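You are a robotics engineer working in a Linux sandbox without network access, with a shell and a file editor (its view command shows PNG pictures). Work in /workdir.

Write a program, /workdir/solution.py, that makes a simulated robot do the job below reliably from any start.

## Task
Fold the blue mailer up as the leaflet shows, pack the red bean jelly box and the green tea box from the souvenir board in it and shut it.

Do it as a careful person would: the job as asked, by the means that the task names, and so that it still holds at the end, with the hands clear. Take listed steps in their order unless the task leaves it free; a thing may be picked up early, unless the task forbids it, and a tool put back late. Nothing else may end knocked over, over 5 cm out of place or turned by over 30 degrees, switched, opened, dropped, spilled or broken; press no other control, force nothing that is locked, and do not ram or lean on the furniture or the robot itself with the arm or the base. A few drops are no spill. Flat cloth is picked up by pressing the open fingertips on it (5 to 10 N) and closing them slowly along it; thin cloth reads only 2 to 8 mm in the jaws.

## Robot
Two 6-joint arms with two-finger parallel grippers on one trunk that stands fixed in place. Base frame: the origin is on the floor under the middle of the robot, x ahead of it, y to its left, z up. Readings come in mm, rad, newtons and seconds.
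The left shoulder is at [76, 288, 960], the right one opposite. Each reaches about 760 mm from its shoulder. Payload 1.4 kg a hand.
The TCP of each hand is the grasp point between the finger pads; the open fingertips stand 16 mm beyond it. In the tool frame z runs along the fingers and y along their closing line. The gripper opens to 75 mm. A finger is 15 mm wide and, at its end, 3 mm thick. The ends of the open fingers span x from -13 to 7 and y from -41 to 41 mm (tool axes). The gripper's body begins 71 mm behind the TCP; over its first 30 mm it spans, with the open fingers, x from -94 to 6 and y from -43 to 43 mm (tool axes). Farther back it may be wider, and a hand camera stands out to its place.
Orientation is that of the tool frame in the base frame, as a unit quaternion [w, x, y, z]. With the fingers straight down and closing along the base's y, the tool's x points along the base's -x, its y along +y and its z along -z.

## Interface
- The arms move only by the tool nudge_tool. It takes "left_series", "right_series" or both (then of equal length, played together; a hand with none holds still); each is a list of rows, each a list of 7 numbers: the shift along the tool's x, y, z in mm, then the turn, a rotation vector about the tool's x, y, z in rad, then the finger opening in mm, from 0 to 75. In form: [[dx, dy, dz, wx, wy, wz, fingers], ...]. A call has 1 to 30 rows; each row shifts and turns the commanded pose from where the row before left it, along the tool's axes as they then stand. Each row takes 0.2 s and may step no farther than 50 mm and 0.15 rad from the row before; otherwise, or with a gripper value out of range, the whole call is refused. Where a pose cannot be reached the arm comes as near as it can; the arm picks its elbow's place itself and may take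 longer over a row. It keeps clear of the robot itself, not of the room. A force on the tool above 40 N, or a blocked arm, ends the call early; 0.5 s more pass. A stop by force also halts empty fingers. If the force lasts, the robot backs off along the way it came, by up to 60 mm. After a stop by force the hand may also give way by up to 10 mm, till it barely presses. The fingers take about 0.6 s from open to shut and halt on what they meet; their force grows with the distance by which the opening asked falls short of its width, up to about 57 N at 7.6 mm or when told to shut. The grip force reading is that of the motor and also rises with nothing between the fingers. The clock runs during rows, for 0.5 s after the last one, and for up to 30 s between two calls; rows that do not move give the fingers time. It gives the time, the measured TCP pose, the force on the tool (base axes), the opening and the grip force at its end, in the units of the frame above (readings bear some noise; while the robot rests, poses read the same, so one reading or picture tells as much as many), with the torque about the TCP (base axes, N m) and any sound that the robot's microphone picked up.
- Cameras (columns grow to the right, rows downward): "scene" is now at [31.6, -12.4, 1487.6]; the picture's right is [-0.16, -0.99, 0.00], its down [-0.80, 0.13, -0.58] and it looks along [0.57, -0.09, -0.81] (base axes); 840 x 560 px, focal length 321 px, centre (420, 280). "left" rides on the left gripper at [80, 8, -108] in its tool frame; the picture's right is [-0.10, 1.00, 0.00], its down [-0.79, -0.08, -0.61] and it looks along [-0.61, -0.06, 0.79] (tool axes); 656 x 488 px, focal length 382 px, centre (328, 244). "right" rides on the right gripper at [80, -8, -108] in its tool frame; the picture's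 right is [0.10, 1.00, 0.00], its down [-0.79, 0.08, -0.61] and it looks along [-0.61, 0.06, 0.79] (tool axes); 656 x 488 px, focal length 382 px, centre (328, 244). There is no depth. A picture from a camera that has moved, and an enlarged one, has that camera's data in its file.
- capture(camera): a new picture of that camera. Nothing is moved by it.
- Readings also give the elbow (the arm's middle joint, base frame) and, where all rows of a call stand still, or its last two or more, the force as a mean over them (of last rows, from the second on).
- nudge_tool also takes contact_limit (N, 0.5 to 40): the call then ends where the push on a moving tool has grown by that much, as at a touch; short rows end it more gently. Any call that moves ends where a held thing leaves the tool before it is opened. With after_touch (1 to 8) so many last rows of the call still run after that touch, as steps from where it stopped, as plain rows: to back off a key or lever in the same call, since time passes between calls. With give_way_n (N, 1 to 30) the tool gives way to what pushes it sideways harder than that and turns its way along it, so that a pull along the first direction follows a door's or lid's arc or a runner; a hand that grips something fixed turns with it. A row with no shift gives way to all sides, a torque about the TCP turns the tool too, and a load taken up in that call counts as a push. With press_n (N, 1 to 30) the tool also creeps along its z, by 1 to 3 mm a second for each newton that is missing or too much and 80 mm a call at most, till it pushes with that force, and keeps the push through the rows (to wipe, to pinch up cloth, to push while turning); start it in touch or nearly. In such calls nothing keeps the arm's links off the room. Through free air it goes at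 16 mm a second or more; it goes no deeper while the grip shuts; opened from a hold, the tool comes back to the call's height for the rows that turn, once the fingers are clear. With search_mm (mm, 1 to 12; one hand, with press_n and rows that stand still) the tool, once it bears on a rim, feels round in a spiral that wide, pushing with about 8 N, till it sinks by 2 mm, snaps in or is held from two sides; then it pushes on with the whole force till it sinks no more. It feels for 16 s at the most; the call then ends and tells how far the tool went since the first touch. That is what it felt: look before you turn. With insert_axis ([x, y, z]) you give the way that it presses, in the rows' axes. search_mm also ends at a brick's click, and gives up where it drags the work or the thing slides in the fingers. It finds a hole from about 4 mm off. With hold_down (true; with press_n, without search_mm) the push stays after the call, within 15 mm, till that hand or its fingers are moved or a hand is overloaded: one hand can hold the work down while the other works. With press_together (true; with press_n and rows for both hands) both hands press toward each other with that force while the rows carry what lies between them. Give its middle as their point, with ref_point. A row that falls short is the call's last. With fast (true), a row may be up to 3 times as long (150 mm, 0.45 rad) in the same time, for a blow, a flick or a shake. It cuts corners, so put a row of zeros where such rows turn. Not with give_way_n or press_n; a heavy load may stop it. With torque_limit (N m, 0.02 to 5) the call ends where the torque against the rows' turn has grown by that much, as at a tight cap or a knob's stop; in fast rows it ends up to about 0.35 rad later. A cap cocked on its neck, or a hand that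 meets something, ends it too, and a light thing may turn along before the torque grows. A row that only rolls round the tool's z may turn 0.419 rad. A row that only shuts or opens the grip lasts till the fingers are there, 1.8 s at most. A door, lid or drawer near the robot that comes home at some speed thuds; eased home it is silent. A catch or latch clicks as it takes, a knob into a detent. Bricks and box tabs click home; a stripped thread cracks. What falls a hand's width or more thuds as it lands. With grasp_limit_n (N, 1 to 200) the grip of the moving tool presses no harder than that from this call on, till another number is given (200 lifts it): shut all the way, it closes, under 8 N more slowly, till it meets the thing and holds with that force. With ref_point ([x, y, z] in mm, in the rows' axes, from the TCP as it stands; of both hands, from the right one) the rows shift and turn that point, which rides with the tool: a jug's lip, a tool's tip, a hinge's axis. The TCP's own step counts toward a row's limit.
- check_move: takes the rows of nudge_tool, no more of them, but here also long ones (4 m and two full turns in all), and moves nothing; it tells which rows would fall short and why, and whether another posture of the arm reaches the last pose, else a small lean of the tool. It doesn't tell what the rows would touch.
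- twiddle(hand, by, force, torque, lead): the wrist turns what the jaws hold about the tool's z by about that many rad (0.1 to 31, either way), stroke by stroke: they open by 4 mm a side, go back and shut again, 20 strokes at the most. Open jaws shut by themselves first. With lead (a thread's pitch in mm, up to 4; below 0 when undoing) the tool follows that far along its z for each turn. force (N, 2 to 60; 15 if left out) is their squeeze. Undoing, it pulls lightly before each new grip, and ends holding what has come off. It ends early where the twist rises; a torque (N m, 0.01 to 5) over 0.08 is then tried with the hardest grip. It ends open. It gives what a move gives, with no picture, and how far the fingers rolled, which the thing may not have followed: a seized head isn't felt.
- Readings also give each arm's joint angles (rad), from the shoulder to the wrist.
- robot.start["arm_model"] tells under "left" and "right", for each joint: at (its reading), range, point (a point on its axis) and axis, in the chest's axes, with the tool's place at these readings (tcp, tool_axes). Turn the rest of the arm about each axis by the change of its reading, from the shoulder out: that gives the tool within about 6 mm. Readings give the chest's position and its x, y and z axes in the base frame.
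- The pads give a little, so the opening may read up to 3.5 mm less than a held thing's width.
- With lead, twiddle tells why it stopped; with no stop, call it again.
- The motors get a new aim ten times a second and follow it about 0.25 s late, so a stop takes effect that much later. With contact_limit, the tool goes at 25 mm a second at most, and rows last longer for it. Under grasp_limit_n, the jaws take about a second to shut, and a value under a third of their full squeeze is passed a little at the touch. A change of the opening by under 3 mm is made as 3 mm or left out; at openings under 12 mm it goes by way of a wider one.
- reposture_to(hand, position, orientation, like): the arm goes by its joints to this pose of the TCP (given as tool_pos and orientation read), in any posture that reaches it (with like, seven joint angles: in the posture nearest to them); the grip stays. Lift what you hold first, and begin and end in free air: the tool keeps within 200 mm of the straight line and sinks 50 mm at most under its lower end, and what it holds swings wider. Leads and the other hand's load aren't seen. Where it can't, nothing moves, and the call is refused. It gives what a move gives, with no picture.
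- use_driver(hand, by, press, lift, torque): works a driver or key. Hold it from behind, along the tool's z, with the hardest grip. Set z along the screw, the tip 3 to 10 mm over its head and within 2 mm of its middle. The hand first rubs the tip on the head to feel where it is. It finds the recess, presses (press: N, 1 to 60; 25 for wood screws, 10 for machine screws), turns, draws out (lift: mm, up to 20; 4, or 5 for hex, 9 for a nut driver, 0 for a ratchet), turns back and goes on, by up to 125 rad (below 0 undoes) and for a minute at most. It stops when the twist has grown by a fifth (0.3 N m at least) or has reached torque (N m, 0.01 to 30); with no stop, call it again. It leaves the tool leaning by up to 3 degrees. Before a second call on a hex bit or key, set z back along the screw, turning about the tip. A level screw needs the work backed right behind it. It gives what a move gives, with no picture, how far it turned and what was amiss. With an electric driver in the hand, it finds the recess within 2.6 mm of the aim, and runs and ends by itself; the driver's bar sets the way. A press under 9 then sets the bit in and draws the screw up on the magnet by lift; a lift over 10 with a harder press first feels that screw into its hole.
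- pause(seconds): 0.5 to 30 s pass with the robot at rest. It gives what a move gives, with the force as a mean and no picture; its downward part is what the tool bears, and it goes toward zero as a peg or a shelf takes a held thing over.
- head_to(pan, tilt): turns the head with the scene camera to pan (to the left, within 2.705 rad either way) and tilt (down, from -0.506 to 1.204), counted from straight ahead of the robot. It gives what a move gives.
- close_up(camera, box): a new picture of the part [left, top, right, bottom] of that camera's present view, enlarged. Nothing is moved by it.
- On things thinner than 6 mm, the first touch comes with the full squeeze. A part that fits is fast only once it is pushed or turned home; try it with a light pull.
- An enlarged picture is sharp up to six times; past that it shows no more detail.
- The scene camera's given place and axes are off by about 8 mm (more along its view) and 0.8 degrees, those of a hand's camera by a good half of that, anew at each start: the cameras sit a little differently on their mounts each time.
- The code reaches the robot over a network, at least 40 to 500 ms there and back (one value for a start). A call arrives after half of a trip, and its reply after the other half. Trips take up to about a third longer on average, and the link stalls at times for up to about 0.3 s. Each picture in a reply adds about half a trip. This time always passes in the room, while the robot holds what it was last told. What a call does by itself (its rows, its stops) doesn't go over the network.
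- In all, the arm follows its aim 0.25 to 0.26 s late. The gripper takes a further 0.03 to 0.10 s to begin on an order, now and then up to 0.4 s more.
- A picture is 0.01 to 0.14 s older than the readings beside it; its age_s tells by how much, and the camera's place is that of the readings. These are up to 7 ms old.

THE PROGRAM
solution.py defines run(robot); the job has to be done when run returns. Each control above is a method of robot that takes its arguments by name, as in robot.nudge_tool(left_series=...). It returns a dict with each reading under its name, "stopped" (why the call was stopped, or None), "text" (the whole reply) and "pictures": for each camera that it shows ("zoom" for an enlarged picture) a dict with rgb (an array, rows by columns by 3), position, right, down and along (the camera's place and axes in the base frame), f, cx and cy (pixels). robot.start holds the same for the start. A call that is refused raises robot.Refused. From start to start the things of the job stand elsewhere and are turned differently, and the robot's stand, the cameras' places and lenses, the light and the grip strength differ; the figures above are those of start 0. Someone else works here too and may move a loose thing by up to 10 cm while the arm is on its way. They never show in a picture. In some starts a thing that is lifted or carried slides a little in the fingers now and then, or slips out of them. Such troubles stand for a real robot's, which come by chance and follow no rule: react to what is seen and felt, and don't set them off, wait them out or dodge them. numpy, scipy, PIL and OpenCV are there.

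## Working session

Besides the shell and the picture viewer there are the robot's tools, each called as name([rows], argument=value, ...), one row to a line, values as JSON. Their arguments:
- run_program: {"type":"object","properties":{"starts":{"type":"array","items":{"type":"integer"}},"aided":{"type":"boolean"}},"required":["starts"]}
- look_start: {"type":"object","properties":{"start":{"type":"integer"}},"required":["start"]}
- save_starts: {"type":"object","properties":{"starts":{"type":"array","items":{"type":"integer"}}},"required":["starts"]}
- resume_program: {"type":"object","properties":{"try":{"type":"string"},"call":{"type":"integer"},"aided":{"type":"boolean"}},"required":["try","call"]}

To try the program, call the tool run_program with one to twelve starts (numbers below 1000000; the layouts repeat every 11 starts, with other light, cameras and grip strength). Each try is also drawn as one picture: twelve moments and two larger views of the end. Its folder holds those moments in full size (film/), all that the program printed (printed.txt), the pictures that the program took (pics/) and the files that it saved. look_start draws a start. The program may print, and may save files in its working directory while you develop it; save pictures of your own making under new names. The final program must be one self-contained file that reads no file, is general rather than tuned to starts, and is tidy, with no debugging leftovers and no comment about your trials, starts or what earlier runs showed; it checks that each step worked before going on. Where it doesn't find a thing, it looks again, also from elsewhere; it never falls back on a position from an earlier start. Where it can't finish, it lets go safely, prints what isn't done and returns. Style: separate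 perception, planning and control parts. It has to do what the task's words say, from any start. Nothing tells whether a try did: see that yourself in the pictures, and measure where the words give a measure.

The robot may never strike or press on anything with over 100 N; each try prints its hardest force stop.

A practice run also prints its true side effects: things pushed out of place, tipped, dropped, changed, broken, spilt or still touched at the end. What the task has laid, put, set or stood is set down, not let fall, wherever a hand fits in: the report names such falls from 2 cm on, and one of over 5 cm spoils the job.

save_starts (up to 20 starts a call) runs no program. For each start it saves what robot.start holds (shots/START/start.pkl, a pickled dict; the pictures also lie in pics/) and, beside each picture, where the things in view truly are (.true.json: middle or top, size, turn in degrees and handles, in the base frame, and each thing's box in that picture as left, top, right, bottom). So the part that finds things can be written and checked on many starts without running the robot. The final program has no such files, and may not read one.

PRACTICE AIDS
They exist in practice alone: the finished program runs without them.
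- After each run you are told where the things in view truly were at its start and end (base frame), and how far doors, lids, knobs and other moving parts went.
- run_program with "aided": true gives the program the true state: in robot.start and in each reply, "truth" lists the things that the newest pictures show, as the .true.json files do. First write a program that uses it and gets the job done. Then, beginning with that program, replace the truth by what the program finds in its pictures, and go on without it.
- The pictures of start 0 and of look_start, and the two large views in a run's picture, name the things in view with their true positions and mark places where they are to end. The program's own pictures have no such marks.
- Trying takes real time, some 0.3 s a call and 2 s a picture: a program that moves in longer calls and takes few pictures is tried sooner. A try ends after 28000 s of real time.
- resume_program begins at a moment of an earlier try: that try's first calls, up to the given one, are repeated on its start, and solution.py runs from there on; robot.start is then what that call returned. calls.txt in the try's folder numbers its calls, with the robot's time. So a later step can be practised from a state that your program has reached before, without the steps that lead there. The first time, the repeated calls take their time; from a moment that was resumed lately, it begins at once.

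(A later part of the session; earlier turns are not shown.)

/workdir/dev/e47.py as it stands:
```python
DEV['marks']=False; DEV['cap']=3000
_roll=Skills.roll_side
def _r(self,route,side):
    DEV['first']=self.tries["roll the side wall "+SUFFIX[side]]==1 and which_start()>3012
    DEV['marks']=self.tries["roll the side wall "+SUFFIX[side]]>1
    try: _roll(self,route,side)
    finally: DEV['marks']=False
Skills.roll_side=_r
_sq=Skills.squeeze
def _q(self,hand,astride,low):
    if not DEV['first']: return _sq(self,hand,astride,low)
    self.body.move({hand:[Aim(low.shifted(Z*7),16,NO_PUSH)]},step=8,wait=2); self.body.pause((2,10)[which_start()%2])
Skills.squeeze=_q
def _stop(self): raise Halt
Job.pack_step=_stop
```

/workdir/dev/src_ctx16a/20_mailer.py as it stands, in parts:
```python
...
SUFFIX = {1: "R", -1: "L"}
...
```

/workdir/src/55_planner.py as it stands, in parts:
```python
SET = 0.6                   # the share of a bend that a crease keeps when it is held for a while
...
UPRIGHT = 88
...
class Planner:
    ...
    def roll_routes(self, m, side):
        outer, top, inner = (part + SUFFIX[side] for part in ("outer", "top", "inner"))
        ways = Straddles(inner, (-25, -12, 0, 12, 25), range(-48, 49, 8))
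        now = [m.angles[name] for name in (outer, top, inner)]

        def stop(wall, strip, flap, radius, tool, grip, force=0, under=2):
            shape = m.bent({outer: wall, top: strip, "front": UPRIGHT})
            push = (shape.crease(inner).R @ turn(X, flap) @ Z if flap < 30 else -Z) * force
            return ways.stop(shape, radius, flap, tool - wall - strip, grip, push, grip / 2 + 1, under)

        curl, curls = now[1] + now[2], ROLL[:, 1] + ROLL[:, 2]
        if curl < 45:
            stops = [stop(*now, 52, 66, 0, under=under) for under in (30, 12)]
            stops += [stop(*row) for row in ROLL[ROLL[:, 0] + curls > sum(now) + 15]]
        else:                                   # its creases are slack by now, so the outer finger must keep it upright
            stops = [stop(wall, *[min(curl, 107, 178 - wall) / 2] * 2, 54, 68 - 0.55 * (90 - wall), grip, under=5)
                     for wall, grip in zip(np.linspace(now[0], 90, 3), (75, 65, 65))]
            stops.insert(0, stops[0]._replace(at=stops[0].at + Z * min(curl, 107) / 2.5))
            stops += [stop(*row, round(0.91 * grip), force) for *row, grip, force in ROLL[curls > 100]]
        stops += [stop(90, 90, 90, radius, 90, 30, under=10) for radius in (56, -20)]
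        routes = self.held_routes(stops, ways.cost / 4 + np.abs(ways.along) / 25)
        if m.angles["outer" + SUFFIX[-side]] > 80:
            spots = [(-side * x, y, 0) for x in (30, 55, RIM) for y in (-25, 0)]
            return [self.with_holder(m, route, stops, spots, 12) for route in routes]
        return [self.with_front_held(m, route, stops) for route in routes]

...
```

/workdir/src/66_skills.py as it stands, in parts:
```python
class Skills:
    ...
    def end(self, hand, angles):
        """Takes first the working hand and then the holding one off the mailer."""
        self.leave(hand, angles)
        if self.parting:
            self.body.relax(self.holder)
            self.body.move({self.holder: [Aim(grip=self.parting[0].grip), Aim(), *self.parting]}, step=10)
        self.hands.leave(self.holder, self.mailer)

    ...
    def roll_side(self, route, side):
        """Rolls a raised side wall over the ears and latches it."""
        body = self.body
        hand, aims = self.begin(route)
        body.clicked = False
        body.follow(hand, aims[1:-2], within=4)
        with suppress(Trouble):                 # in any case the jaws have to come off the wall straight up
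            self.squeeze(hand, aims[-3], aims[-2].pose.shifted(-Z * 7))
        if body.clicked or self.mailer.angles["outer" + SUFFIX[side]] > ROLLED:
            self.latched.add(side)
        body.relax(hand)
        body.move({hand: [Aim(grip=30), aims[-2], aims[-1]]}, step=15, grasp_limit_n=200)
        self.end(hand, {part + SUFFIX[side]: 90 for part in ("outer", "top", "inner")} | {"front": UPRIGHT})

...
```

run_program(starts=[2000,3012,3013,3014,3015,3016,3017,3023], aided=true)

```text
start 2000: the program ran to its end; ended at 1262 s after 649 calls; force stops 0; side effects: none; picture: runs/092_start2000/film.png
truly, at the start (base frame, mm): blue mailer middle [380.0, 290.0, 748.0], turned -90.0 degrees; red bean jelly box middle [583.0, -46.0, 763.0], turned 47.0 degrees; blue mailer inside top [384.0, 290.0, 749.0], turned -90.0 degrees; green tea box middle [511.0, 20.0, 763.0], turned 47.0 degrees; blue mailer left inner wall middle [381.0, 487.0, 748.0], turned to 0.0 degrees (shut 90.0, open 0.0); blue mailer left front ear middle [293.0, 405.0, 748.0], turned to -0.0 degrees (shut 90.0, open 0.0); blue mailer left wall top middle [381.0, 452.0, 748.0], turned to 0.0 degrees (shut 90.0, open 0.0); blue mailer left outer wall middle [380.0, 416.0, 748.0], turned to -0.0 degrees (shut 90.0, open 0.0); blue mailer left back ear middle [468.0, 404.0, 748.0], turned to 0.0 degrees (shut 90.0, open 0.0); blue mailer front wall middle [291.0, 290.0, 748.0], turned to 0.0 degrees (shut 90.0, open 0.0); blue mailer left lid wing middle [557.0, 395.0, 748.0], turned to 0.0 degrees (shut 90.0, open 0.0); blue mailer back wall middle [469.0, 289.0, 748.0], turned to -0.0 degrees (shut 90.0, open 0.0)
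truly, at the end (base frame, mm): blue mailer middle [380.0, 223.0, 748.0], turned -89.0 degrees; red bean jelly box middle [583.0, -46.0, 763.0], turned 47.0 degrees; blue mailer inside top [383.0, 223.0, 749.0], turned -89.0 degrees; green tea box middle [511.0, 20.0, 763.0], turned 47.0 degrees; blue mailer left lid wing middle [435.0, 330.0, 868.0], turned to 0.1 degrees (shut 90.0, open 0.0); blue mailer left wall top middle [378.0, 313.0, 813.0], turned to 93.0 degrees (shut 90.0, open 0.0); blue mailer left front ear middle [346.0, 313.0, 779.0], turned to 89.5 degrees (shut 90.0, open 0.0); blue mailer left outer wall middle [378.0, 317.0, 781.0], turned to 89.6 degrees (shut 90.0, open 0.0); blue mailer left inner wall middle [378.0, 309.0, 781.0], turned to 86.4 degrees (shut 90.0, open 0.0); blue mailer left back ear middle [410.0, 314.0, 779.0], turned to 89.5 degrees (shut 90.0, open 0.0); blue mailer tuck flap middle [437.0, 224.0, 952.0], turned to 1.8 degrees (shut 90.0, open 0.0); blue mailer lid middle [437.0, 224.0, 868.0], turned to 0.1 degrees (shut 90.0, open 0.0); blue mailer front wall middle [323.0, 222.0, 780.0], turned to 89.4 degrees (shut 90.0, open 0.0); blue mailer back wall middle [436.0, 224.0, 781.0], turned to 89.2 degrees (shut 90.0, open 0.0); blue mailer right wall top middle [381.0, 133.0, 814.0], turned to 80.3 degrees (shut 90.0, open 0.0); blue mailer right front ear middle [349.0, 132.0, 779.0], turned to 89.5 degrees (shut 90.0, open 0.0)
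truly, parts that move: blue mailer left inner wall turns from 90 (shut) to 0 (open) degrees: 0 at the start, 0 to 98.1 on the way, 86.4 at the end; blue mailer left front ear turns from 90 (shut) to 0 (open) degrees: -0 at the start, -5.3 to 155.6 on the way, 89.5 at the end; blue mailer left wall top turns from 90 (shut) to 0 (open) degrees: 0 at the start, 0 to 98.2 on the way, 93 at the end; blue mailer left outer wall turns from 90 (shut) to 0 (open) degrees: -0 at the start, -0 to 90.4 on the way, 89.6 at the end; blue mailer left back ear turns from 90 (shut) to 0 (open) degrees: 0 at the start, -31.1 to 146.4 on the way, 89.5 at the end; blue mailer front wall turns from 90 (shut) to 0 (open) degrees: 0 at the start, 0 to 138.5 on the way, 89.4 at the end; blue mailer left lid wing turns from 90 (shut) to 0 (open) degrees: 0 at the start, 0 to 0.1 on the way, 0.1 at the end; blue mailer back wall turns from 90 (shut) to 0 (open) degrees: -0 at the start, -0 to 148.9 on the way, 89.2 at the end
EXC Halt() [('run', 2548), ('work', 2519), ('next_step', 2496), ('_stop', 2715)]
rais-front rais-front ~ rais-tuck ~ lift-lid fold-the ~ fold-the fold-the ~ fold-bearL fold-bearR fold-fearL fold-fearR ~ rais-L set-back ~ set-back roll-L rais-R ~ roll-R cpu 146 wall 1921

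start 3012: the program ran to its end; ended at 1382 s after 739 calls; force stops 1, the hardest at 40 N; side effects: none; picture: runs/092_start3012/film.png
truly, at the start (base frame, mm): blue mailer middle [380.0, 290.0, 748.0], turned -90.0 degrees; red bean jelly box middle [583.0, -46.0, 763.0], turned 47.0 degrees; blue mailer inside top [384.0, 290.0, 749.0], turned -90.0 degrees; green tea box middle [511.0, 20.0, 763.0], turned 47.0 degrees; blue mailer front wall middle [291.0, 290.0, 748.0], turned to 0.0 degrees (shut 90.0, open 0.0); blue mailer right front ear middle [292.0, 175.0, 748.0], turned to -0.0 degrees (shut 90.0, open 0.0); blue mailer left front ear middle [293.0, 405.0, 748.0], turned to -0.0 degrees (shut 90.0, open 0.0); blue mailer right outer wall middle [379.0, 164.0, 748.0], turned to -0.0 degrees (shut 90.0, open 0.0); blue mailer left outer wall middle [381.0, 416.0, 748.0], turned to -0.0 degrees (shut 90.0, open 0.0); blue mailer right wall top middle [379.0, 128.0, 748.0], turned to 0.0 degrees (shut 90.0, open 0.0); blue mailer back wall middle [469.0, 289.0, 748.0], turned to -0.0 degrees (shut 90.0, open 0.0); blue mailer left wall top middle [381.0, 451.0, 748.0], turned to 0.0 degrees (shut 90.0, open 0.0); blue mailer right inner wall middle [379.0, 92.0, 748.0], turned to 0.0 degrees (shut 90.0, open 0.0); blue mailer right back ear middle [467.0, 174.0, 748.0], turned to 0.0 degrees (shut 90.0, open 0.0); blue mailer left back ear middle [468.0, 404.0, 748.0], turned to 0.0 degrees (shut 90.0, open 0.0); blue mailer left inner wall middle [381.0, 487.0, 748.0], turned to 0.0 degrees (shut 90.0, open 0.0)
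truly, at the end (base frame, mm): blue mailer middle [375.0, 224.0, 748.0], turned -89.0 degrees; red bean jelly box middle [583.0, -46.0, 763.0], turned 47.0 degrees; blue mailer inside top [379.0, 224.0, 749.0], turned -89.0 degrees; green tea box middle [511.0, 20.0, 763.0], turned 47.0 degrees; blue mailer left lid wing middle [432.0, 331.0, 868.0], turned to 0.2 degrees (shut 90.0, open 0.0); blue mailer left wall top middle [374.0, 315.0, 813.0], turned to 83.9 degrees (shut 90.0, open 0.0); blue mailer left front ear middle [343.0, 314.0, 779.0], turned to 89.5 degrees (shut 90.0, open 0.0); blue mailer left outer wall middle [374.0, 318.0, 781.0], turned to 89.6 degrees (shut 90.0, open 0.0); blue mailer left inner wall middle [374.0, 311.0, 782.0], turned to 95.4 degrees (shut 90.0, open 0.0); blue mailer tuck flap middle [429.0, 225.0, 951.0], turned to 8.2 degrees (shut 90.0, open 0.0); blue mailer lid middle [433.0, 225.0, 868.0], turned to 0.3 degrees (shut 90.0, open 0.0); blue mailer front wall middle [318.0, 224.0, 780.0], turned to 89.4 degrees (shut 90.0, open 0.0); blue mailer back wall middle [432.0, 225.0, 781.0], turned to 89.3 degrees (shut 90.0, open 0.0); blue mailer right wall top middle [376.0, 134.0, 814.0], turned to 81.0 degrees (shut 90.0, open 0.0); blue mailer right front ear middle [345.0, 134.0, 779.0], turned to 89.5 degrees (shut 90.0, open 0.0); blue mailer right inner wall middle [376.0, 138.0, 782.0], turned to 98.3 degrees (shut 90.0, open 0.0)
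truly, parts that move: blue mailer front wall turns from 90 (shut) to 0 (open) degrees: 0 at the start, 0 to 137.5 on the way, 89.4 at the end; blue mailer right front ear turns from 90 (shut) to 0 (open) degrees: -0 at the start, -3.8 to 151.4 on the way, 89.5 at the end; blue mailer left front ear turns from 90 (shut) to 0 (open) degrees: -0 at the start, -3.8 to 154 on the way, 89.5 at the end; blue mailer right outer wall turns from 90 (shut) to 0 (open) degrees: -0 at the start, -0.2 to 90.4 on the way, 89.6 at the end; blue mailer left outer wall turns from 90 (shut) to 0 (open) degrees: -0 at the start, -0 to 90.4 on the way, 89.6 at the end; blue mailer right wall top turns from 90 (shut) to 0 (open) degrees: 0 at the start, -0.2 to 98.5 on the way, 81 at the end; blue mailer back wall turns from 90 (shut) to 0 (open) degrees: -0 at the start, -0.2 to 148.2 on the way, 89.3 at the end; blue mailer left wall top turns from 90 (shut) to 0 (open) degrees: 0 at the start, 0 to 98.3 on the way, 83.9 at the end
EXC Halt() [('run', 2548), ('work', 2519), ('next_step', 2496), ('_stop', 2715)]
rais-front rais-front rais-front ! rais-front ~ rais-tuck ~ lift-lid fold-the ~ fold-the fold-the fold-the ~ fold-bearL fold-bearR fold-fearL fold-fearR ~ rais-L set-back ~ ~ set-back roll-L rais-R ~ roll-R cpu 162 wall 2117

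start 3013: the program ran to its end; ended at 1210 s after 554 calls; force stops 0; side effects: none; picture: runs/092_start3013/film.png
truly, at the start (base frame, mm): blue mailer middle [426.0, 267.0, 747.0], turned -61.0 degrees; red bean jelly box middle [577.0, -98.0, 762.0], turned 8.0 degrees; blue mailer inside top [430.0, 269.0, 748.0], turned -61.0 degrees; green tea box middle [564.0, -5.0, 761.0], turned 8.0 degrees; blue mailer front wall middle [349.0, 224.0, 747.0], turned to 0.0 degrees (shut 90.0, open 0.0); blue mailer left front ear middle [294.0, 325.0, 747.0], turned to -0.0 degrees (shut 90.0, open 0.0); blue mailer right front ear middle [406.0, 124.0, 747.0], turned to -0.0 degrees (shut 90.0, open 0.0); blue mailer left outer wall middle [365.0, 377.0, 747.0], turned to -0.0 degrees (shut 90.0, open 0.0); blue mailer right outer wall middle [488.0, 157.0, 747.0], turned to -0.0 degrees (shut 90.0, open 0.0); blue mailer left wall top middle [347.0, 409.0, 747.0], turned to 0.0 degrees (shut 90.0, open 0.0); blue mailer back wall middle [504.0, 311.0, 747.0], turned to -0.0 degrees (shut 90.0, open 0.0); blue mailer right wall top middle [505.0, 126.0, 747.0], turned to 0.0 degrees (shut 90.0, open 0.0); blue mailer left inner wall middle [330.0, 439.0, 747.0], turned to 0.0 degrees (shut 90.0, open 0.0); blue mailer left back ear middle [447.0, 411.0, 747.0], turned to 0.0 degrees (shut 90.0, open 0.0); blue mailer right back ear middle [559.0, 210.0, 747.0], turned to 0.0 degrees (shut 90.0, open 0.0); blue mailer right inner wall middle [523.0, 95.0, 747.0], turned to 0.0 degrees (shut 90.0, open 0.0)
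truly, at the end (base frame, mm): blue mailer middle [390.0, 169.0, 747.0], turned -95.0 degrees; red bean jelly box middle [577.0, -98.0, 762.0], turned 8.0 degrees; blue mailer inside top [394.0, 168.0, 748.0], turned -95.0 degrees; green tea box middle [564.0, -5.0, 761.0], turned 8.0 degrees; blue mailer left lid wing middle [456.0, 269.0, 867.0], turned to 0.3 degrees (shut 90.0, open 0.0); blue mailer left wall top middle [398.0, 258.0, 812.0], turned to 93.4 degrees (shut 90.0, open 0.0); blue mailer left front ear middle [366.0, 261.0, 778.0], turned to 89.5 degrees (shut 90.0, open 0.0); blue mailer left outer wall middle [398.0, 262.0, 780.0], turned to 89.6 degrees (shut 90.0, open 0.0); blue mailer left inner wall middle [397.0, 255.0, 780.0], turned to 85.9 degrees (shut 90.0, open 0.0); blue mailer left back ear middle [429.0, 256.0, 778.0], turned to 89.5 degrees (shut 90.0, open 0.0); blue mailer tuck flap middle [446.0, 164.0, 950.0], turned to 4.7 degrees (shut 90.0, open 0.0); blue mailer front wall middle [333.0, 173.0, 779.0], turned to 89.4 degrees (shut 90.0, open 0.0); blue mailer lid middle [448.0, 164.0, 867.0], turned to 0.3 degrees (shut 90.0, open 0.0); blue mailer back wall middle [447.0, 164.0, 780.0], turned to 89.2 degrees (shut 90.0, open 0.0)
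truly, parts that move: blue mailer front wall turns from 90 (shut) to 0 (open) degrees: 0 at the start, 0 to 140.1 on the way, 89.4 at the end; blue mailer left front ear turns from 90 (shut) to 0 (open) degrees: -0 at the start, -7.3 to 152.4 on the way, 89.5 at the end; blue mailer right front ear turns from 90 (shut) to 0 (open) degrees: -0 at the start, -7.3 to 148.4 on the way, 89.5 at the end; blue mailer left outer wall turns from 90 (shut) to 0 (open) degrees: -0 at the start, -0 to 90.4 on the way, 89.6 at the end; blue mailer right outer wall turns from 90 (shut) to 0 (open) degrees: -0 at the start, -0.1 to 90.4 on the way, 89.6 at the end; blue mailer left wall top turns from 90 (shut) to 0 (open) degrees: 0 at the start, -0.1 to 97.9 on the way, 93.4 at the end; blue mailer back wall turns from 90 (shut) to 0 (open) degrees: -0 at the start, -0.3 to 148 on the way, 89.2 at the end; blue mailer right wall top turns from 90 (shut) to 0 (open) degrees: 0 at the start, -0.2 to 98.7 on the way, 81 at the end
EXC Halt() [('run', 2548), ('work', 2519), ('next_step', 2496), ('_stop', 2715)]
rais-front rais-front ~ rais-tuck lift-lid fold-the ~ fold-the ~ fold-bearL fold-bearR fold-fearL fold-fearR rais-L set-back roll-L rais-R roll-R roll-R cpu 115 wall 1840

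start 3014: the program ran to its end; ended at 1283 s after 621 calls; force stops 1, the hardest at 40 N; side effects: none; picture: runs/092_start3014/film.png
truly, at the start (base frame, mm): blue mailer middle [442.0, 122.0, 744.0], turned -74.0 degrees; red bean jelly box middle [491.0, -261.0, 760.0], turned -116.0 degrees; blue mailer inside top [446.0, 123.0, 746.0], turned -74.0 degrees; green tea box middle [579.0, -303.0, 759.0], turned -116.0 degrees; blue mailer front wall middle [357.0, 97.0, 744.0], turned to 0.0 degrees (shut 90.0, open 0.0); blue mailer left front ear middle [326.0, 208.0, 744.0], turned to -0.0 degrees (shut 90.0, open 0.0); blue mailer right front ear middle [390.0, -13.0, 744.0], turned to -0.0 degrees (shut 90.0, open 0.0); blue mailer left outer wall middle [407.0, 243.0, 744.0], turned to -0.0 degrees (shut 90.0, open 0.0); blue mailer right outer wall middle [477.0, 1.0, 744.0], turned to -0.0 degrees (shut 90.0, open 0.0); blue mailer left wall top middle [397.0, 277.0, 744.0], turned to 0.0 degrees (shut 90.0, open 0.0); blue mailer right wall top middle [487.0, -33.0, 744.0], turned to 0.0 degrees (shut 90.0, open 0.0); blue mailer back wall middle [528.0, 147.0, 744.0], turned to -0.0 degrees (shut 90.0, open 0.0); blue mailer left inner wall middle [387.0, 311.0, 744.0], turned to 0.0 degrees (shut 90.0, open 0.0); blue mailer right inner wall middle [497.0, -67.0, 744.0], turned to 0.0 degrees (shut 90.0, open 0.0); blue mailer left back ear middle [494.0, 257.0, 744.0], turned to 0.0 degrees (shut 90.0, open 0.0); blue mailer right back ear middle [558.0, 36.0, 744.0], turned to 0.0 degrees (shut 90.0, open 0.0)
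truly, at the end (base frame, mm): blue mailer middle [423.0, 98.0, 744.0], turned -88.0 degrees; red bean jelly box middle [491.0, -261.0, 760.0], turned -116.0 degrees; blue mailer inside top [427.0, 99.0, 746.0], turned -88.0 degrees; green tea box middle [579.0, -303.0, 759.0], turned -116.0 degrees; blue mailer left lid wing middle [477.0, 206.0, 864.0], turned to 0.6 degrees (shut 90.0, open 0.0); blue mailer left wall top middle [420.0, 189.0, 810.0], turned to 82.7 degrees (shut 90.0, open 0.0); blue mailer left front ear middle [389.0, 188.0, 776.0], turned to 89.5 degrees (shut 90.0, open 0.0); blue mailer left outer wall middle [420.0, 192.0, 777.0], turned to 89.6 degrees (shut 90.0, open 0.0); blue mailer left inner wall middle [421.0, 185.0, 778.0], turned to 96.6 degrees (shut 90.0, open 0.0); souvenir board middle [537.0, -283.0, 748.0], turned -116.0 degrees; blue mailer tuck flap middle [479.0, 100.0, 948.0], turned to 4.5 degrees (shut 90.0, open 0.0)
truly, parts that move: blue mailer front wall turns from 90 (shut) to 0 (open) degrees: 0 at the start, 0 to 141.2 on the way, 89.2 at the end; blue mailer left front ear turns from 90 (shut) to 0 (open) degrees: -0 at the start, -10 to 154.6 on the way, 89.5 at the end; blue mailer right front ear turns from 90 (shut) to 0 (open) degrees: -0 at the start, -10 to 147.4 on the way, 89.5 at the end; blue mailer left outer wall turns from 90 (shut) to 0 (open) degrees: -0 at the start, -0 to 90.4 on the way, 89.6 at the end; blue mailer right outer wall turns from 90 (shut) to 0 (open) degrees: -0 at the start, -0.3 to 90.4 on the way, 89.6 at the end; blue mailer left wall top turns from 90 (shut) to 0 (open) degrees: 0 at the start, -0.2 to 98.7 on the way, 82.7 at the end; blue mailer right wall top turns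 from 90 (shut) to 0 (open) degrees: 0 at the start, -0.3 to 98.4 on the way, 80.9 at the end; blue mailer back wall turns from 90 (shut) to 0 (open) degrees: -0 at the start, -0 to 151.5 on the way, 89.4 at the end
EXC Halt() [('run', 2548), ('work', 2519), ('next_step', 2496), ('_stop', 2715)]
rais-front ~ rais-tuck ~ lift-lid fold-the fold-the ~ fold-bearL fold-bearR fold-fearL fold-fearR rais-L set-back roll-L ~ ~ roll-L rais-R roll-R roll-R cpu 111 wall 1953

start 3015: the program ran to its end; ended at 1373 s after 698 calls; force stops 0; side effects: none; picture: runs/092_start3015/film.png
truly, at the start (base frame, mm): blue mailer middle [415.0, 178.0, 748.0], turned -67.0 degrees; red bean jelly box middle [588.0, -74.0, 762.0], turned -170.0 degrees; blue mailer inside top [418.0, 179.0, 749.0], turned -67.0 degrees; green tea box middle [604.0, -161.0, 762.0], turned -170.0 degrees; blue mailer front wall middle [333.0, 143.0, 748.0], turned to 0.0 degrees (shut 90.0, open 0.0); blue mailer left front ear middle [289.0, 249.0, 748.0], turned to -0.0 degrees (shut 90.0, open 0.0); blue mailer right front ear middle [380.0, 37.0, 748.0], turned to -0.0 degrees (shut 90.0, open 0.0); blue mailer left outer wall middle [365.0, 293.0, 748.0], turned to -0.0 degrees (shut 90.0, open 0.0); blue mailer left wall top middle [351.0, 326.0, 748.0], turned to 0.0 degrees (shut 90.0, open 0.0); blue mailer right outer wall middle [465.0, 62.0, 748.0], turned to -0.0 degrees (shut 90.0, open 0.0); blue mailer back wall middle [497.0, 213.0, 748.0], turned to -0.0 degrees (shut 90.0, open 0.0); blue mailer left inner wall middle [337.0, 359.0, 748.0], turned to 0.0 degrees (shut 90.0, open 0.0); blue mailer right wall top middle [479.0, 29.0, 748.0], turned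 to 0.0 degrees (shut 90.0, open 0.0); blue mailer left back ear middle [450.0, 318.0, 748.0], turned to 0.0 degrees (shut 90.0, open 0.0); blue mailer right back ear middle [541.0, 107.0, 748.0], turned to 0.0 degrees (shut 90.0, open 0.0); blue mailer right inner wall middle [493.0, -3.0, 748.0], turned to 0.0 degrees (shut 90.0, open 0.0)
truly, at the end (base frame, mm): blue mailer middle [415.0, 96.0, 748.0], turned -89.0 degrees; red bean jelly box middle [588.0, -74.0, 762.0], turned -170.0 degrees; blue mailer inside top [419.0, 97.0, 749.0], turned -89.0 degrees; green tea box middle [604.0, -161.0, 762.0], turned -170.0 degrees; blue mailer left lid wing middle [471.0, 203.0, 868.0], turned to 0.1 degrees (shut 90.0, open 0.0); blue mailer left wall top middle [413.0, 187.0, 813.0], turned to 91.9 degrees (shut 90.0, open 0.0); blue mailer left front ear middle [382.0, 186.0, 779.0], turned to 89.5 degrees (shut 90.0, open 0.0); blue mailer left outer wall middle [413.0, 190.0, 781.0], turned to 89.6 degrees (shut 90.0, open 0.0); blue mailer left inner wall middle [413.0, 183.0, 781.0], turned to 87.5 degrees (shut 90.0, open 0.0); blue mailer tuck flap middle [471.0, 97.0, 952.0], turned to 6.3 degrees (shut 90.0, open 0.0); blue mailer front wall middle [358.0, 96.0, 780.0], turned to 89.2 degrees (shut 90.0, open 0.0); blue mailer lid middle [473.0, 97.0, 868.0], turned to 0.1 degrees (shut 90.0, open 0.0)
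truly, parts that move: blue mailer front wall turns from 90 (shut) to 0 (open) degrees: 0 at the start, 0 to 140.5 on the way, 89.2 at the end; blue mailer left front ear turns from 90 (shut) to 0 (open) degrees: -0 at the start, -8.4 to 151.9 on the way, 89.5 at the end; blue mailer right front ear turns from 90 (shut) to 0 (open) degrees: -0 at the start, -8.4 to 154.6 on the way, 89.5 at the end; blue mailer left outer wall turns from 90 (shut) to 0 (open) degrees: -0 at the start, -0 to 90.4 on the way, 89.6 at the end; blue mailer left wall top turns from 90 (shut) to 0 (open) degrees: 0 at the start, 0 to 98.1 on the way, 91.9 at the end; blue mailer right outer wall turns from 90 (shut) to 0 (open) degrees: -0 at the start, -0 to 90.4 on the way, 89.6 at the end; blue mailer back wall turns from 90 (shut) to 0 (open) degrees: -0 at the start, -0 to 148.3 on the way, 89.2 at the end; blue mailer left inner wall turns from 90 (shut) to 0 (open) degrees: 0 at the start, 0 to 109 on the way, 87.5 at the end
EXC Halt() [('run', 2548), ('work', 2519), ('next_step', 2496), ('_stop', 2715)]
rais-front rais-front ~ rais-tuck lift-lid fold-the fold-the ~ fold-bearL fold-bearR ! fold-bearR fold-fearL fold-fearR rais-L set-back roll-L ~ ~ set-back roll-L rais-R roll-R roll-R cpu 110 wall 2142

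start 3016: the program ran to its end; ended at 1851 s after 1017 calls; force stops 0; side effects: none; picture: runs/092_start3016/film.png
truly, at the start (base frame, mm): blue mailer middle [422.0, 282.0, 746.0], turned -55.0 degrees; red bean jelly box middle [566.0, -69.0, 761.0], turned 166.0 degrees; blue mailer inside top [426.0, 284.0, 748.0], turned -55.0 degrees; green tea box middle [542.0, -168.0, 762.0], turned 166.0 degrees; blue mailer left front ear middle [284.0, 326.0, 746.0], turned to -0.0 degrees (shut 90.0, open 0.0); blue mailer front wall middle [350.0, 231.0, 746.0], turned to 0.0 degrees (shut 90.0, open 0.0); blue mailer left outer wall middle [350.0, 385.0, 746.0], turned to -0.0 degrees (shut 90.0, open 0.0); blue mailer left wall top middle [329.0, 414.0, 746.0], turned to 0.0 degrees (shut 90.0, open 0.0); blue mailer right front ear middle [417.0, 138.0, 746.0], turned to -0.0 degrees (shut 90.0, open 0.0); blue mailer left inner wall middle [309.0, 443.0, 746.0], turned to 0.0 degrees (shut 90.0, open 0.0); blue mailer left back ear middle [428.0, 427.0, 746.0], turned to 0.0 degrees (shut 90.0, open 0.0); blue mailer back wall middle [495.0, 333.0, 746.0], turned to -0.0 degrees (shut 90.0, open 0.0); blue mailer right outer wall middle [495.0, 179.0, 746.0], turned to -0.0 degrees (shut 90.0, open 0.0); blue mailer right wall top middle [515.0, 150.0, 746.0], turned to 0.0 degrees (shut 90.0, open 0.0); blue mailer right back ear middle [560.0, 238.0, 746.0], turned to 0.0 degrees (shut 90.0, open 0.0); blue mailer right inner wall middle [536.0, 121.0, 746.0], turned to 0.0 degrees (shut 90.0, open 0.0)
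truly, at the end (base frame, mm): blue mailer middle [396.0, 134.0, 746.0], turned -86.0 degrees; red bean jelly box middle [566.0, -69.0, 761.0], turned 166.0 degrees; blue mailer inside top [400.0, 135.0, 748.0], turned -86.0 degrees; green tea box middle [542.0, -168.0, 762.0], turned 166.0 degrees; blue mailer left lid wing middle [446.0, 244.0, 866.0], turned to 0.1 degrees (shut 90.0, open 0.0); blue mailer left wall top middle [390.0, 224.0, 811.0], turned to 90.2 degrees (shut 90.0, open 0.0); blue mailer left front ear middle [358.0, 222.0, 778.0], turned to 89.5 degrees (shut 90.0, open 0.0); blue mailer left outer wall middle [390.0, 228.0, 779.0], turned to 89.6 degrees (shut 90.0, open 0.0); blue mailer left inner wall middle [390.0, 221.0, 779.0], turned to 89.2 degrees (shut 90.0, open 0.0); blue mailer tuck flap middle [452.0, 138.0, 950.0], turned to 2.8 degrees (shut 90.0, open 0.0); blue mailer lid middle [453.0, 138.0, 866.0], turned to -0.1 degrees (shut 90.0, open 0.0); blue mailer front wall middle [338.0, 131.0, 778.0], turned to 88.4 degrees (shut 90.0, open 0.0); blue mailer back wall middle [452.0, 138.0, 779.0], turned to 89.7 degrees (shut 90.0, open 0.0)
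truly, parts that move: blue mailer left front ear turns from 90 (shut) to 0 (open) degrees: -0 at the start, -7.2 to 150.4 on the way, 89.5 at the end; blue mailer front wall turns from 90 (shut) to 0 (open) degrees: 0 at the start, 0 to 139.9 on the way, 88.4 at the end; blue mailer left outer wall turns from 90 (shut) to 0 (open) degrees: -0 at the start, -0 to 90.4 on the way, 89.6 at the end; blue mailer left wall top turns from 90 (shut) to 0 (open) degrees: 0 at the start, -0.1 to 98.4 on the way, 90.2 at the end; blue mailer right front ear turns from 90 (shut) to 0 (open) degrees: -0 at the start, -7.2 to 149.4 on the way, 88.7 at the end; blue mailer left inner wall turns from 90 (shut) to 0 (open) degrees: 0 at the start, -0.1 to 108.9 on the way, 89.2 at the end; blue mailer left back ear turns from 90 (shut) to 0 (open) degrees: 0 at the start, -27.6 to 148.9 on the way, 89.5 at the end; blue mailer back wall turns from 90 (shut) to 0 (open) degrees: -0 at the start, -0 to 147.6 on the way, 89.7 at the end
DONE rais-front ~ rais-tuck lift-lid ~ fold-the fold-the ~ fold-bearL ~ fold-bearR fold-bearR fold-fearL fold-fearR rais-L set-back roll-L ~ set-back ~ roll-L rais-R roll-R roll-R ! roll-R roll-R roll-R roll-R roll-R Gave up (could not roll the side wall R): the mailer is not folded up, the red bean jelly  cpu 135 wall 2878

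start 3017: the program ran to its end; ended at 1570 s after 892 calls; force stops 0; side effects: none; picture: runs/092_start3017/film.png
truly, at the start (base frame, mm): blue mailer middle [460.0, 40.0, 743.0], turned -128.0 degrees; red bean jelly box middle [440.0, -352.0, 758.0], turned -147.0 degrees; blue mailer inside top [463.0, 37.0, 744.0], turned -128.0 degrees; green tea box middle [492.0, -430.0, 757.0], turned -147.0 degrees; blue mailer left front ear middle [462.0, 184.0, 743.0], turned to -0.0 degrees (shut 90.0, open 0.0); souvenir board middle [467.0, -393.0, 746.0], turned -147.0 degrees; blue mailer front wall middle [390.0, 94.0, 743.0], turned to 0.0 degrees (shut 90.0, open 0.0); blue mailer left inner wall middle [582.0, 195.0, 743.0], turned to 0.0 degrees (shut 90.0, open 0.0); blue mailer left wall top middle [560.0, 167.0, 743.0], turned to 0.0 degrees (shut 90.0, open 0.0); blue mailer left outer wall middle [538.0, 139.0, 743.0], turned to -0.0 degrees (shut 90.0, open 0.0)
truly, at the end (base frame, mm): blue mailer middle [445.0, 105.0, 743.0], turned -90.0 degrees; red bean jelly box middle [440.0, -352.0, 758.0], turned -147.0 degrees; blue mailer inside top [449.0, 105.0, 744.0], turned -90.0 degrees; green tea box middle [492.0, -430.0, 757.0], turned -147.0 degrees; souvenir board middle [467.0, -393.0, 746.0], turned -147.0 degrees; blue mailer left wall top middle [445.0, 240.0, 797.0], turned to 20.5 degrees (shut 90.0, open 0.0); blue mailer left inner wall middle [445.0, 213.0, 815.0], turned to 80.1 degrees (shut 90.0, open 0.0); blue mailer left lid wing middle [507.0, 211.0, 863.0], turned to 1.0 degrees (shut 90.0, open 0.0); blue mailer left front ear middle [410.0, 196.0, 776.0], turned to 88.8 degrees (shut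 90.0, open 0.0); blue mailer left outer wall middle [445.0, 219.0, 768.0], turned to 51.6 degrees (shut 90.0, open 0.0); blue mailer left back ear middle [478.0, 198.0, 775.0], turned to 84.3 degrees (shut 90.0, open 0.0)
truly, parts that move: blue mailer left front ear turns from 90 (shut) to 0 (open) degrees: -0 at the start, -9.2 to 153.2 on the way, 88.8 at the end; blue mailer front wall turns from 90 (shut) to 0 (open) degrees: 0 at the start, 0 to 140.9 on the way, 83.5 at the end; blue mailer left inner wall turns from 90 (shut) to 0 (open) degrees: 0 at the start, 0 to 135.9 on the way, 80.1 at the end; blue mailer left wall top turns from 90 (shut) to 0 (open) degrees: 0 at the start, -10.1 to 97.6 on the way, 20.5 at the end; blue mailer left outer wall turns from 90 (shut) to 0 (open) degrees: -0 at the start, -0.1 to 90.4 on the way, 51.6 at the end; blue mailer right front ear turns from 90 (shut) to 0 (open) degrees: -0 at the start, -9.2 to 150.6 on the way, 88.9 at the end; blue mailer right outer wall turns from 90 (shut) to 0 (open) degrees: -0 at the start, -0.1 to 3.8 on the way, 0.2 at the end; blue mailer right wall top turns from 90 (shut) to 0 (open) degrees: 0 at the start, -0.2 to 0 on the way, -0.1 at the end
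DONE rais-front ~ rais-tuck ~ lift-lid fold-the fold-the ~ fold-bearL ~ fold-bearR fold-fearL fold-fearR rais-L set-back roll-L ~ ~ roll-L roll-L roll-L roll-L roll-L roll-L Gave up (could not roll the side wall L): the mailer is not folded up, the red bean jelly  cpu 130 wall 2806

start 3023: the program ran to its end; ended at 1628 s after 777 calls; force stops 0; side effects: none; picture: runs/092_start3023/film.png
truly, at the start (base frame, mm): blue mailer middle [380.0, 290.0, 748.0], turned -90.0 degrees; red bean jelly box middle [583.0, -46.0, 763.0], turned 47.0 degrees; blue mailer inside top [384.0, 290.0, 749.0], turned -90.0 degrees; green tea box middle [511.0, 20.0, 763.0], turned 47.0 degrees; blue mailer front wall middle [291.0, 290.0, 748.0], turned to 0.0 degrees (shut 90.0, open 0.0); blue mailer left front ear middle [293.0, 405.0, 748.0], turned to -0.0 degrees (shut 90.0, open 0.0); blue mailer right front ear middle [292.0, 175.0, 748.0], turned to -0.0 degrees (shut 90.0, open 0.0); blue mailer left outer wall middle [381.0, 416.0, 748.0], turned to -0.0 degrees (shut 90.0, open 0.0); blue mailer right outer wall middle [379.0, 164.0, 748.0], turned to -0.0 degrees (shut 90.0, open 0.0); blue mailer left wall top middle [381.0, 451.0, 748.0], turned to 0.0 degrees (shut 90.0, open 0.0); blue mailer back wall middle [469.0, 289.0, 748.0], turned to -0.0 degrees (shut 90.0, open 0.0); blue mailer right wall top middle [379.0, 128.0, 748.0], turned to 0.0 degrees (shut 90.0, open 0.0); blue mailer left inner wall middle [381.0, 487.0, 748.0], turned to 0.0 degrees (shut 90.0, open 0.0); blue mailer left back ear middle [468.0, 404.0, 748.0], turned to 0.0 degrees (shut 90.0, open 0.0); blue mailer right inner wall middle [379.0, 92.0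, 748.0], turned to 0.0 degrees (shut 90.0, open 0.0); blue mailer right back ear middle [467.0, 174.0, 748.0], turned to 0.0 degrees (shut 90.0, open 0.0)
truly, at the end (base frame, mm): blue mailer middle [376.0, 216.0, 748.0], turned -90.0 degrees; red bean jelly box middle [583.0, -46.0, 763.0], turned 47.0 degrees; blue mailer inside top [380.0, 216.0, 749.0], turned -90.0 degrees; green tea box middle [540.0, -11.0, 763.0], turned 50.0 degrees; blue mailer left lid wing middle [433.0, 322.0, 868.0], turned to 0.3 degrees (shut 90.0, open 0.0); blue mailer left wall top middle [375.0, 306.0, 813.0], turned to 82.6 degrees (shut 90.0, open 0.0); blue mailer left front ear middle [344.0, 306.0, 779.0], turned to 89.5 degrees (shut 90.0, open 0.0); blue mailer left outer wall middle [375.0, 309.0, 781.0], turned to 89.6 degrees (shut 90.0, open 0.0); blue mailer left inner wall middle [375.0, 302.0, 782.0], turned to 96.7 degrees (shut 90.0, open 0.0); blue mailer tuck flap middle [432.0, 216.0, 952.0], turned to 4.4 degrees (shut 90.0, open 0.0); blue mailer lid middle [434.0, 216.0, 868.0], turned to 0.2 degrees (shut 90.0, open 0.0); blue mailer front wall middle [319.0, 215.0, 780.0], turned to 89.4 degrees (shut 90.0, open 0.0); blue mailer back wall middle [433.0, 216.0, 781.0], turned to 89.4 degrees (shut 90.0, open 0.0); blue mailer right wall top middle [377.0, 126.0, 814.0], turned to 80.3 degrees (shut 90.0, open 0.0); blue mailer right front ear middle [345.0, 126.0, 779.0], turned to 89.5 degrees (shut 90.0, open 0.0); blue mailer right lid wing middle [434.0, 110.0, 868.0], turned to 0.1 degrees (shut 90.0, open 0.0)
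truly, parts that move: blue mailer front wall turns from 90 (shut) to 0 (open) degrees: 0 at the start, 0 to 140.5 on the way, 89.4 at the end; blue mailer left front ear turns from 90 (shut) to 0 (open) degrees: -0 at the start, -8.5 to 156.8 on the way, 89.5 at the end; blue mailer right front ear turns from 90 (shut) to 0 (open) degrees: -0 at the start, -8.5 to 153.7 on the way, 89.5 at the end; blue mailer left outer wall turns from 90 (shut) to 0 (open) degrees: -0 at the start, -0 to 90.4 on the way, 89.6 at the end; blue mailer right outer wall turns from 90 (shut) to 0 (open) degrees: -0 at the start, -0.2 to 90.4 on the way, 89.6 at the end; blue mailer left wall top turns from 90 (shut) to 0 (open) degrees: 0 at the start, 0 to 98.1 on the way, 82.6 at the end; blue mailer back wall turns from 90 (shut) to 0 (open) degrees: -0 at the start, -0.3 to 149.2 on the way, 89.4 at the end; blue mailer right wall top turns from 90 (shut) to 0 (open) degrees: 0 at the start, -0.2 to 98.4 on the way, 80.3 at the end
EXC Halt() [('run', 2548), ('work', 2519), ('next_step', 2496), ('_stop', 2715)]
rais-front rais-front ~ ! rais-front ~ rais-tuck ~ lift-lid fold-the ~ fold-the ~ fold-the ~ fold-bearL ~ fold-bearR fold-fearL fold-fearR rais-L set-back ~ set-back roll-L roll-L ! roll-L rais-R ~ roll-R cpu 201 wall 2410
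```

```bash
cd /workdir && cp dev/sol_090.py solution.py; python dev/sag.py | tail -8 | cut -c1-150; f(){ awk -v s="$2" -v a=$3 -v b=$4 '/^STEP/{if(on&&n>=b)exit; if($0~"roll the side wall "s){getline x; if(x!~/SLIDE/){n++}; if(n>=a)on=1; if(on)print; $0=x}} on' runs/092_start$1/log.txt | grep -v -E "take #|slide #" | cut -c1-150; }; echo == 3017; grep -E "^SAW.*topL" runs/092_start3017/log.txt | cut -c1-140 | head -5; f 3017 L 2 2 | head -14; echo == 3016; grep -E "^SAW.*topR" runs/092_start3016/log.txt | cut -c1-140| head -3; f 3016 R 2 2 | head -14; echo == 3014;  f 3014 L 2 2 | head -11
```

```text
092_2000 F78 B84(10N 148) B88(13N 148) u70 u85 rollLl[b88 f80] click rollRr[b88 f88] click
092_3012 F77 B85(9N 148) B85(13N 148) B85(19N 144) u73 u83 rollLl[b87 f81] click rollRr[b87 f88] click
092_3013 F79 B88(14N 148) u73 rollLl[b88 f81] click STOP rollRr[b88 f88] rollRr[b88 f88] click
092_3014 F82 B91(12N 150) u74 rollLl[b91 f85] STOP rollLl[b88 f84] click STOP rollRr[b88 f88] STOP rollRr[b88 f88] STOP click
092_3015 F80 B88(6N 148) u74 rollLl[b88 f83] u88 rollLl[b88 f83] STOP click rollRr[b88 f88] STOP rollRr[b88 f88] click
092_3016 F79 B87(12N 148) u71 rollLl[b87 f83] STOP u87 rollLl[b87 f84] click rollRr[b87 f88] rollRr[b87 f88] rollRr[b87 f88] STOP rollRr[b87 f88] roll
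092_3017 F80 B87(13N 148) u75 rollLl[b88 f82] STOP rollLl[b88 f82] STOP rollLl[b88 f82] STOP STOP rollLl[b88 f82] STOP STOP STOP rollLl[b88 f82] STOP 
092_3023 F81 B86(9N 148) B89(10N 147) u76 u85 rollLl[b88 f83] STOP rollLl[b88 f88] rollLl[b88 f83] click rollRr[b88 f88] click STOP
== 3017
SAW #442 0.88 bearL=90 innerL=57 lid=1 topL=56 x=431 ERR bearL+6
SAW #538 0.87 fearL=86 innerL=51 topL=48 x=442 ERR topL+26 innerL-26
SAW #608 0.86 fearL=92 tuck=1 x=448 y=103 ERR topL+28 innerL-28
SAW #677 0.87 x=451 ERR topL+28 innerL-27
SAW #749 0.87 bearL=87 x=455 ERR topL+26 innerL-26
STEP roll the side wall L: left 10.5 10.5 #471 t=990
  roll_side #485 [-117   -7   58] g75/0 F5,13 front=87 topL=55
  roll_side #488 [-89  -7  59] g65/0 F4,13 outerL=63
  roll_side #491 [-68  -6  69] g65/0 F3,13 outerL=88
  roll_side #495 [-72  -8  44] g63/6 F6,13 bearL=87 innerL=72 outerL=78 topL=45
  roll_side #499 [-70  -7  38] g57/10 F13,13 bearL=97 innerL=112 outerL=84 topL=8
  roll_side #503 [-73  -7  30] g51/51 F25,13 back=86 innerL=135 outerL=86 topL=-7
  STOP 506 stopped in row 1 (left hand): the held thing left the tool; the commanded pose is now the 
  roll_side #508 [-80 -12  10] g32/0 F6,11 front=88 innerL=116 outerL=89 topL=43
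  squeeze #510 [-92 -12   6] g8/56 F6,9 innerL=121 outerL=90 topL=59
  squeeze #512 [-93 -13   4] g9/9 F22,9 innerL=119 topL=61
  squeeze #515 [-80 -11  13] g32/1 F1,10 innerL=112 outerL=89 topL=46 x=424
  squeeze #517 [-92 -11  10] g8/54 F13,8 innerL=120 outerL=90 topL=59
  squeeze #519 [-92 -11   5] g9/4 F26,9 innerL=119 topL=61
== 3016
SAW #659 0.78 bearR=90 innerR=96 outerR=90 topR=83 
SAW #698 0.88 innerR=58 outerR=46 topR=53 x=403 yaw=-85 
SAW #760 0.87 bearR=101 innerR=54 topR=48 y=130 
STEP roll the side wall R: right 7.3 7.3 #659 t=1342
  roll_side #671 [ 76 -18  78] g75/0 F21,12 innerL=97 innerR=38 outerR=50 topL=82 topR=78 x=397 yaw=-86
  roll_side #675 [ 76 -17  78] g65/1 F21,13 bearR=96 fearR=96
  roll_side #679 [ 75 -18  76] g65/1 F24,12 bearR=99 fearR=99 outerR=52
PRINT Trying to roll the side wall R: the right hand is held up
  FAIL left miss [-4.1 -1.  -2.1] #683 [-90 -24  67] g0/38 F12,28 innerR=34 topR=82
  FAIL right miss [ 7.8  1.5 20.5] #685 [ 75 -18  69] g65/1 F28,12 
SAW #698 0.88 innerR=58 outerR=46 topR=53 x=403 yaw=-85 
== 3014
STEP roll the side wall L: left 10.5 10.5 #457 t=1009
  roll_side #473 [-111  -22   57] g75/0 F3,12 bearL=85 front=87 topL=56
  roll_side #477 [-87 -20  59] g65/0 F6,13 bearL=87 outerL=65
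  roll_side #480 [-68 -20  67] g65/0 F4,13 fearL=89 outerL=87
  roll_side #484 [-70 -21  46] g63/0 F3,13 innerL=63 outerL=81
  roll_side #486 [-70 -21  33] g56/0 F4,13 innerL=65 outerL=85 topL=65
  roll_side #488 [-74 -20  21] g44/0 F4,13 innerL=73 outerL=87 topL=73
  roll_side #490 [-80 -21  14] g31/1 F5,12 innerL=79 outerL=90 topL=80
  squeeze #492 [-90 -20  12] g8/56 F13,13 back=87 innerL=104 topL=76
  SOUND 494 click, click
  STOP 494 stopped in row 7 (left hand): the force on the tool passed its limit at 40 N (the readings
```

```bash
cd /workdir && python - <<'E'
def sub(f,a,b):
    s=open(f).read(); assert s.count(a)==1,(f,a,s.count(a)); open(f,'w').write(s.replace(a,b))
P='src/55_planner.py'; S='src/66_skills.py'
sub(P,'zip(np.linspace(now[0], 90, 3), (75, 65, 65))]','((min(now[0], 50), 75), (70, 62), (90, 61))]')
sub(P,'round(0.91 * grip)','round(0.82 * grip)')
sub(S,'''        self.end(hand, {part + SUFFIX[side]: 90 for part in ("outer", "top", "inner")} | {"front": UPRIGHT})''',
'''        rest = 90 if side in self.latched else SET * 90
        self.end(hand, {part + SUFFIX[side]: rest for part in ("outer", "top", "inner")} | {"front": UPRIGHT})''')
E
grep -n "def view_of_mailer" -A22 src/46_eyes.py | cut -c1-140; grep -n "def standoff" -A16 src/50_room.py | cut -c1-140; bash dev/mk.sh dev/e47.py && echo ok
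```

```text
62:    def view_of_mailer(self, likely, frame):
63-        """The mailer as it stands near a frame, and what share of its outline was found."""
64-        likely = [mailer.moved(frame) for mailer in likely]
65-        picture = self.close_up(np.vstack([mailer.card().points[::9] for mailer in likely]), 50)
66-        mailer, share = MailerFit(picture, likely).best()
67-        return mailer, share if np.linalg.norm(mailer.frame.p - frame.p) < 45 else 0
68-
69-    def find_mailer(self, meant, before):
70-        """The mailer as it stands after a step, which may or may not have done what it was meant to."""
71-        likely = [meant, before][:1 + (meant.angles != before.angles)]
72-        for whole in self.look_round():
73-            views = [self.view_of_mailer(likely, meant.frame)]
74-            for mailer in (meant, before):
75-                frame = views[-1][1] < 0.6 and spot_mailer(whole, mailer, range(-60, 61, 3))
76-                if frame:
77-                    views.append(self.view_of_mailer(likely, frame))
78-            mailer, share = max(views, key=lambda view: view[1])
79-            if share > 0.45:
80-                return mailer
81-        raise Trouble("the mailer was lost from sight")
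82-
83-    def view_of_good(self, name, spot, reach, table, mailer):
84-        """The box within reach of a spot, or None."""
250:    def standoff(self, arm, pose, opening, card, solid):
251-        """A pose in free air from which a straight move leads to this one."""
252-        back = -pose.R[:, 2]
253-        ways = [unit(a * back + b * Z + side) for a, b in ((1, 0), (1, 1), (0, 1), (0.2, 0.2))
254-                for side in [NO_PUSH] + [turn(Z, k * 45) @ X * 0.6 for k in range(8)]]
255-        shifts = np.array([way * length for length in (30, 50, 75, 12) for way in ways] + [NO_PUSH])
256-        R = np.repeat(pose.R[None], len(shifts), 0)
257-        cost = np.arange(len(shifts)) / 50
258-        for share, berth in zip(np.arange(1, 9) / 8, (0, 2, 4, 6, 7, 8, 8, 16)):
259-            cost += np.minimum(self.strain(arm, pose.p + shifts * share, R, opening, card, solid, berth, 50)[1], 1000)
260-        return pose.shifted(shifts[np.argmin(cost)])
261-
262-    def carry_way(self, arm, start, end, card, solid, load):
263-        """A cost, and poses along which a load (points in the tool's frame) is carried low, level and clear."""
264-        around, shares = cKDTree(np.vstack([card.points, solid[:, :3]])), np.linspace(0, 1, 25)
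265-        yaw = math.degrees(to_rotvec(end.R @ start.R.T)[2])
266-        best = math.inf, None
ok
```

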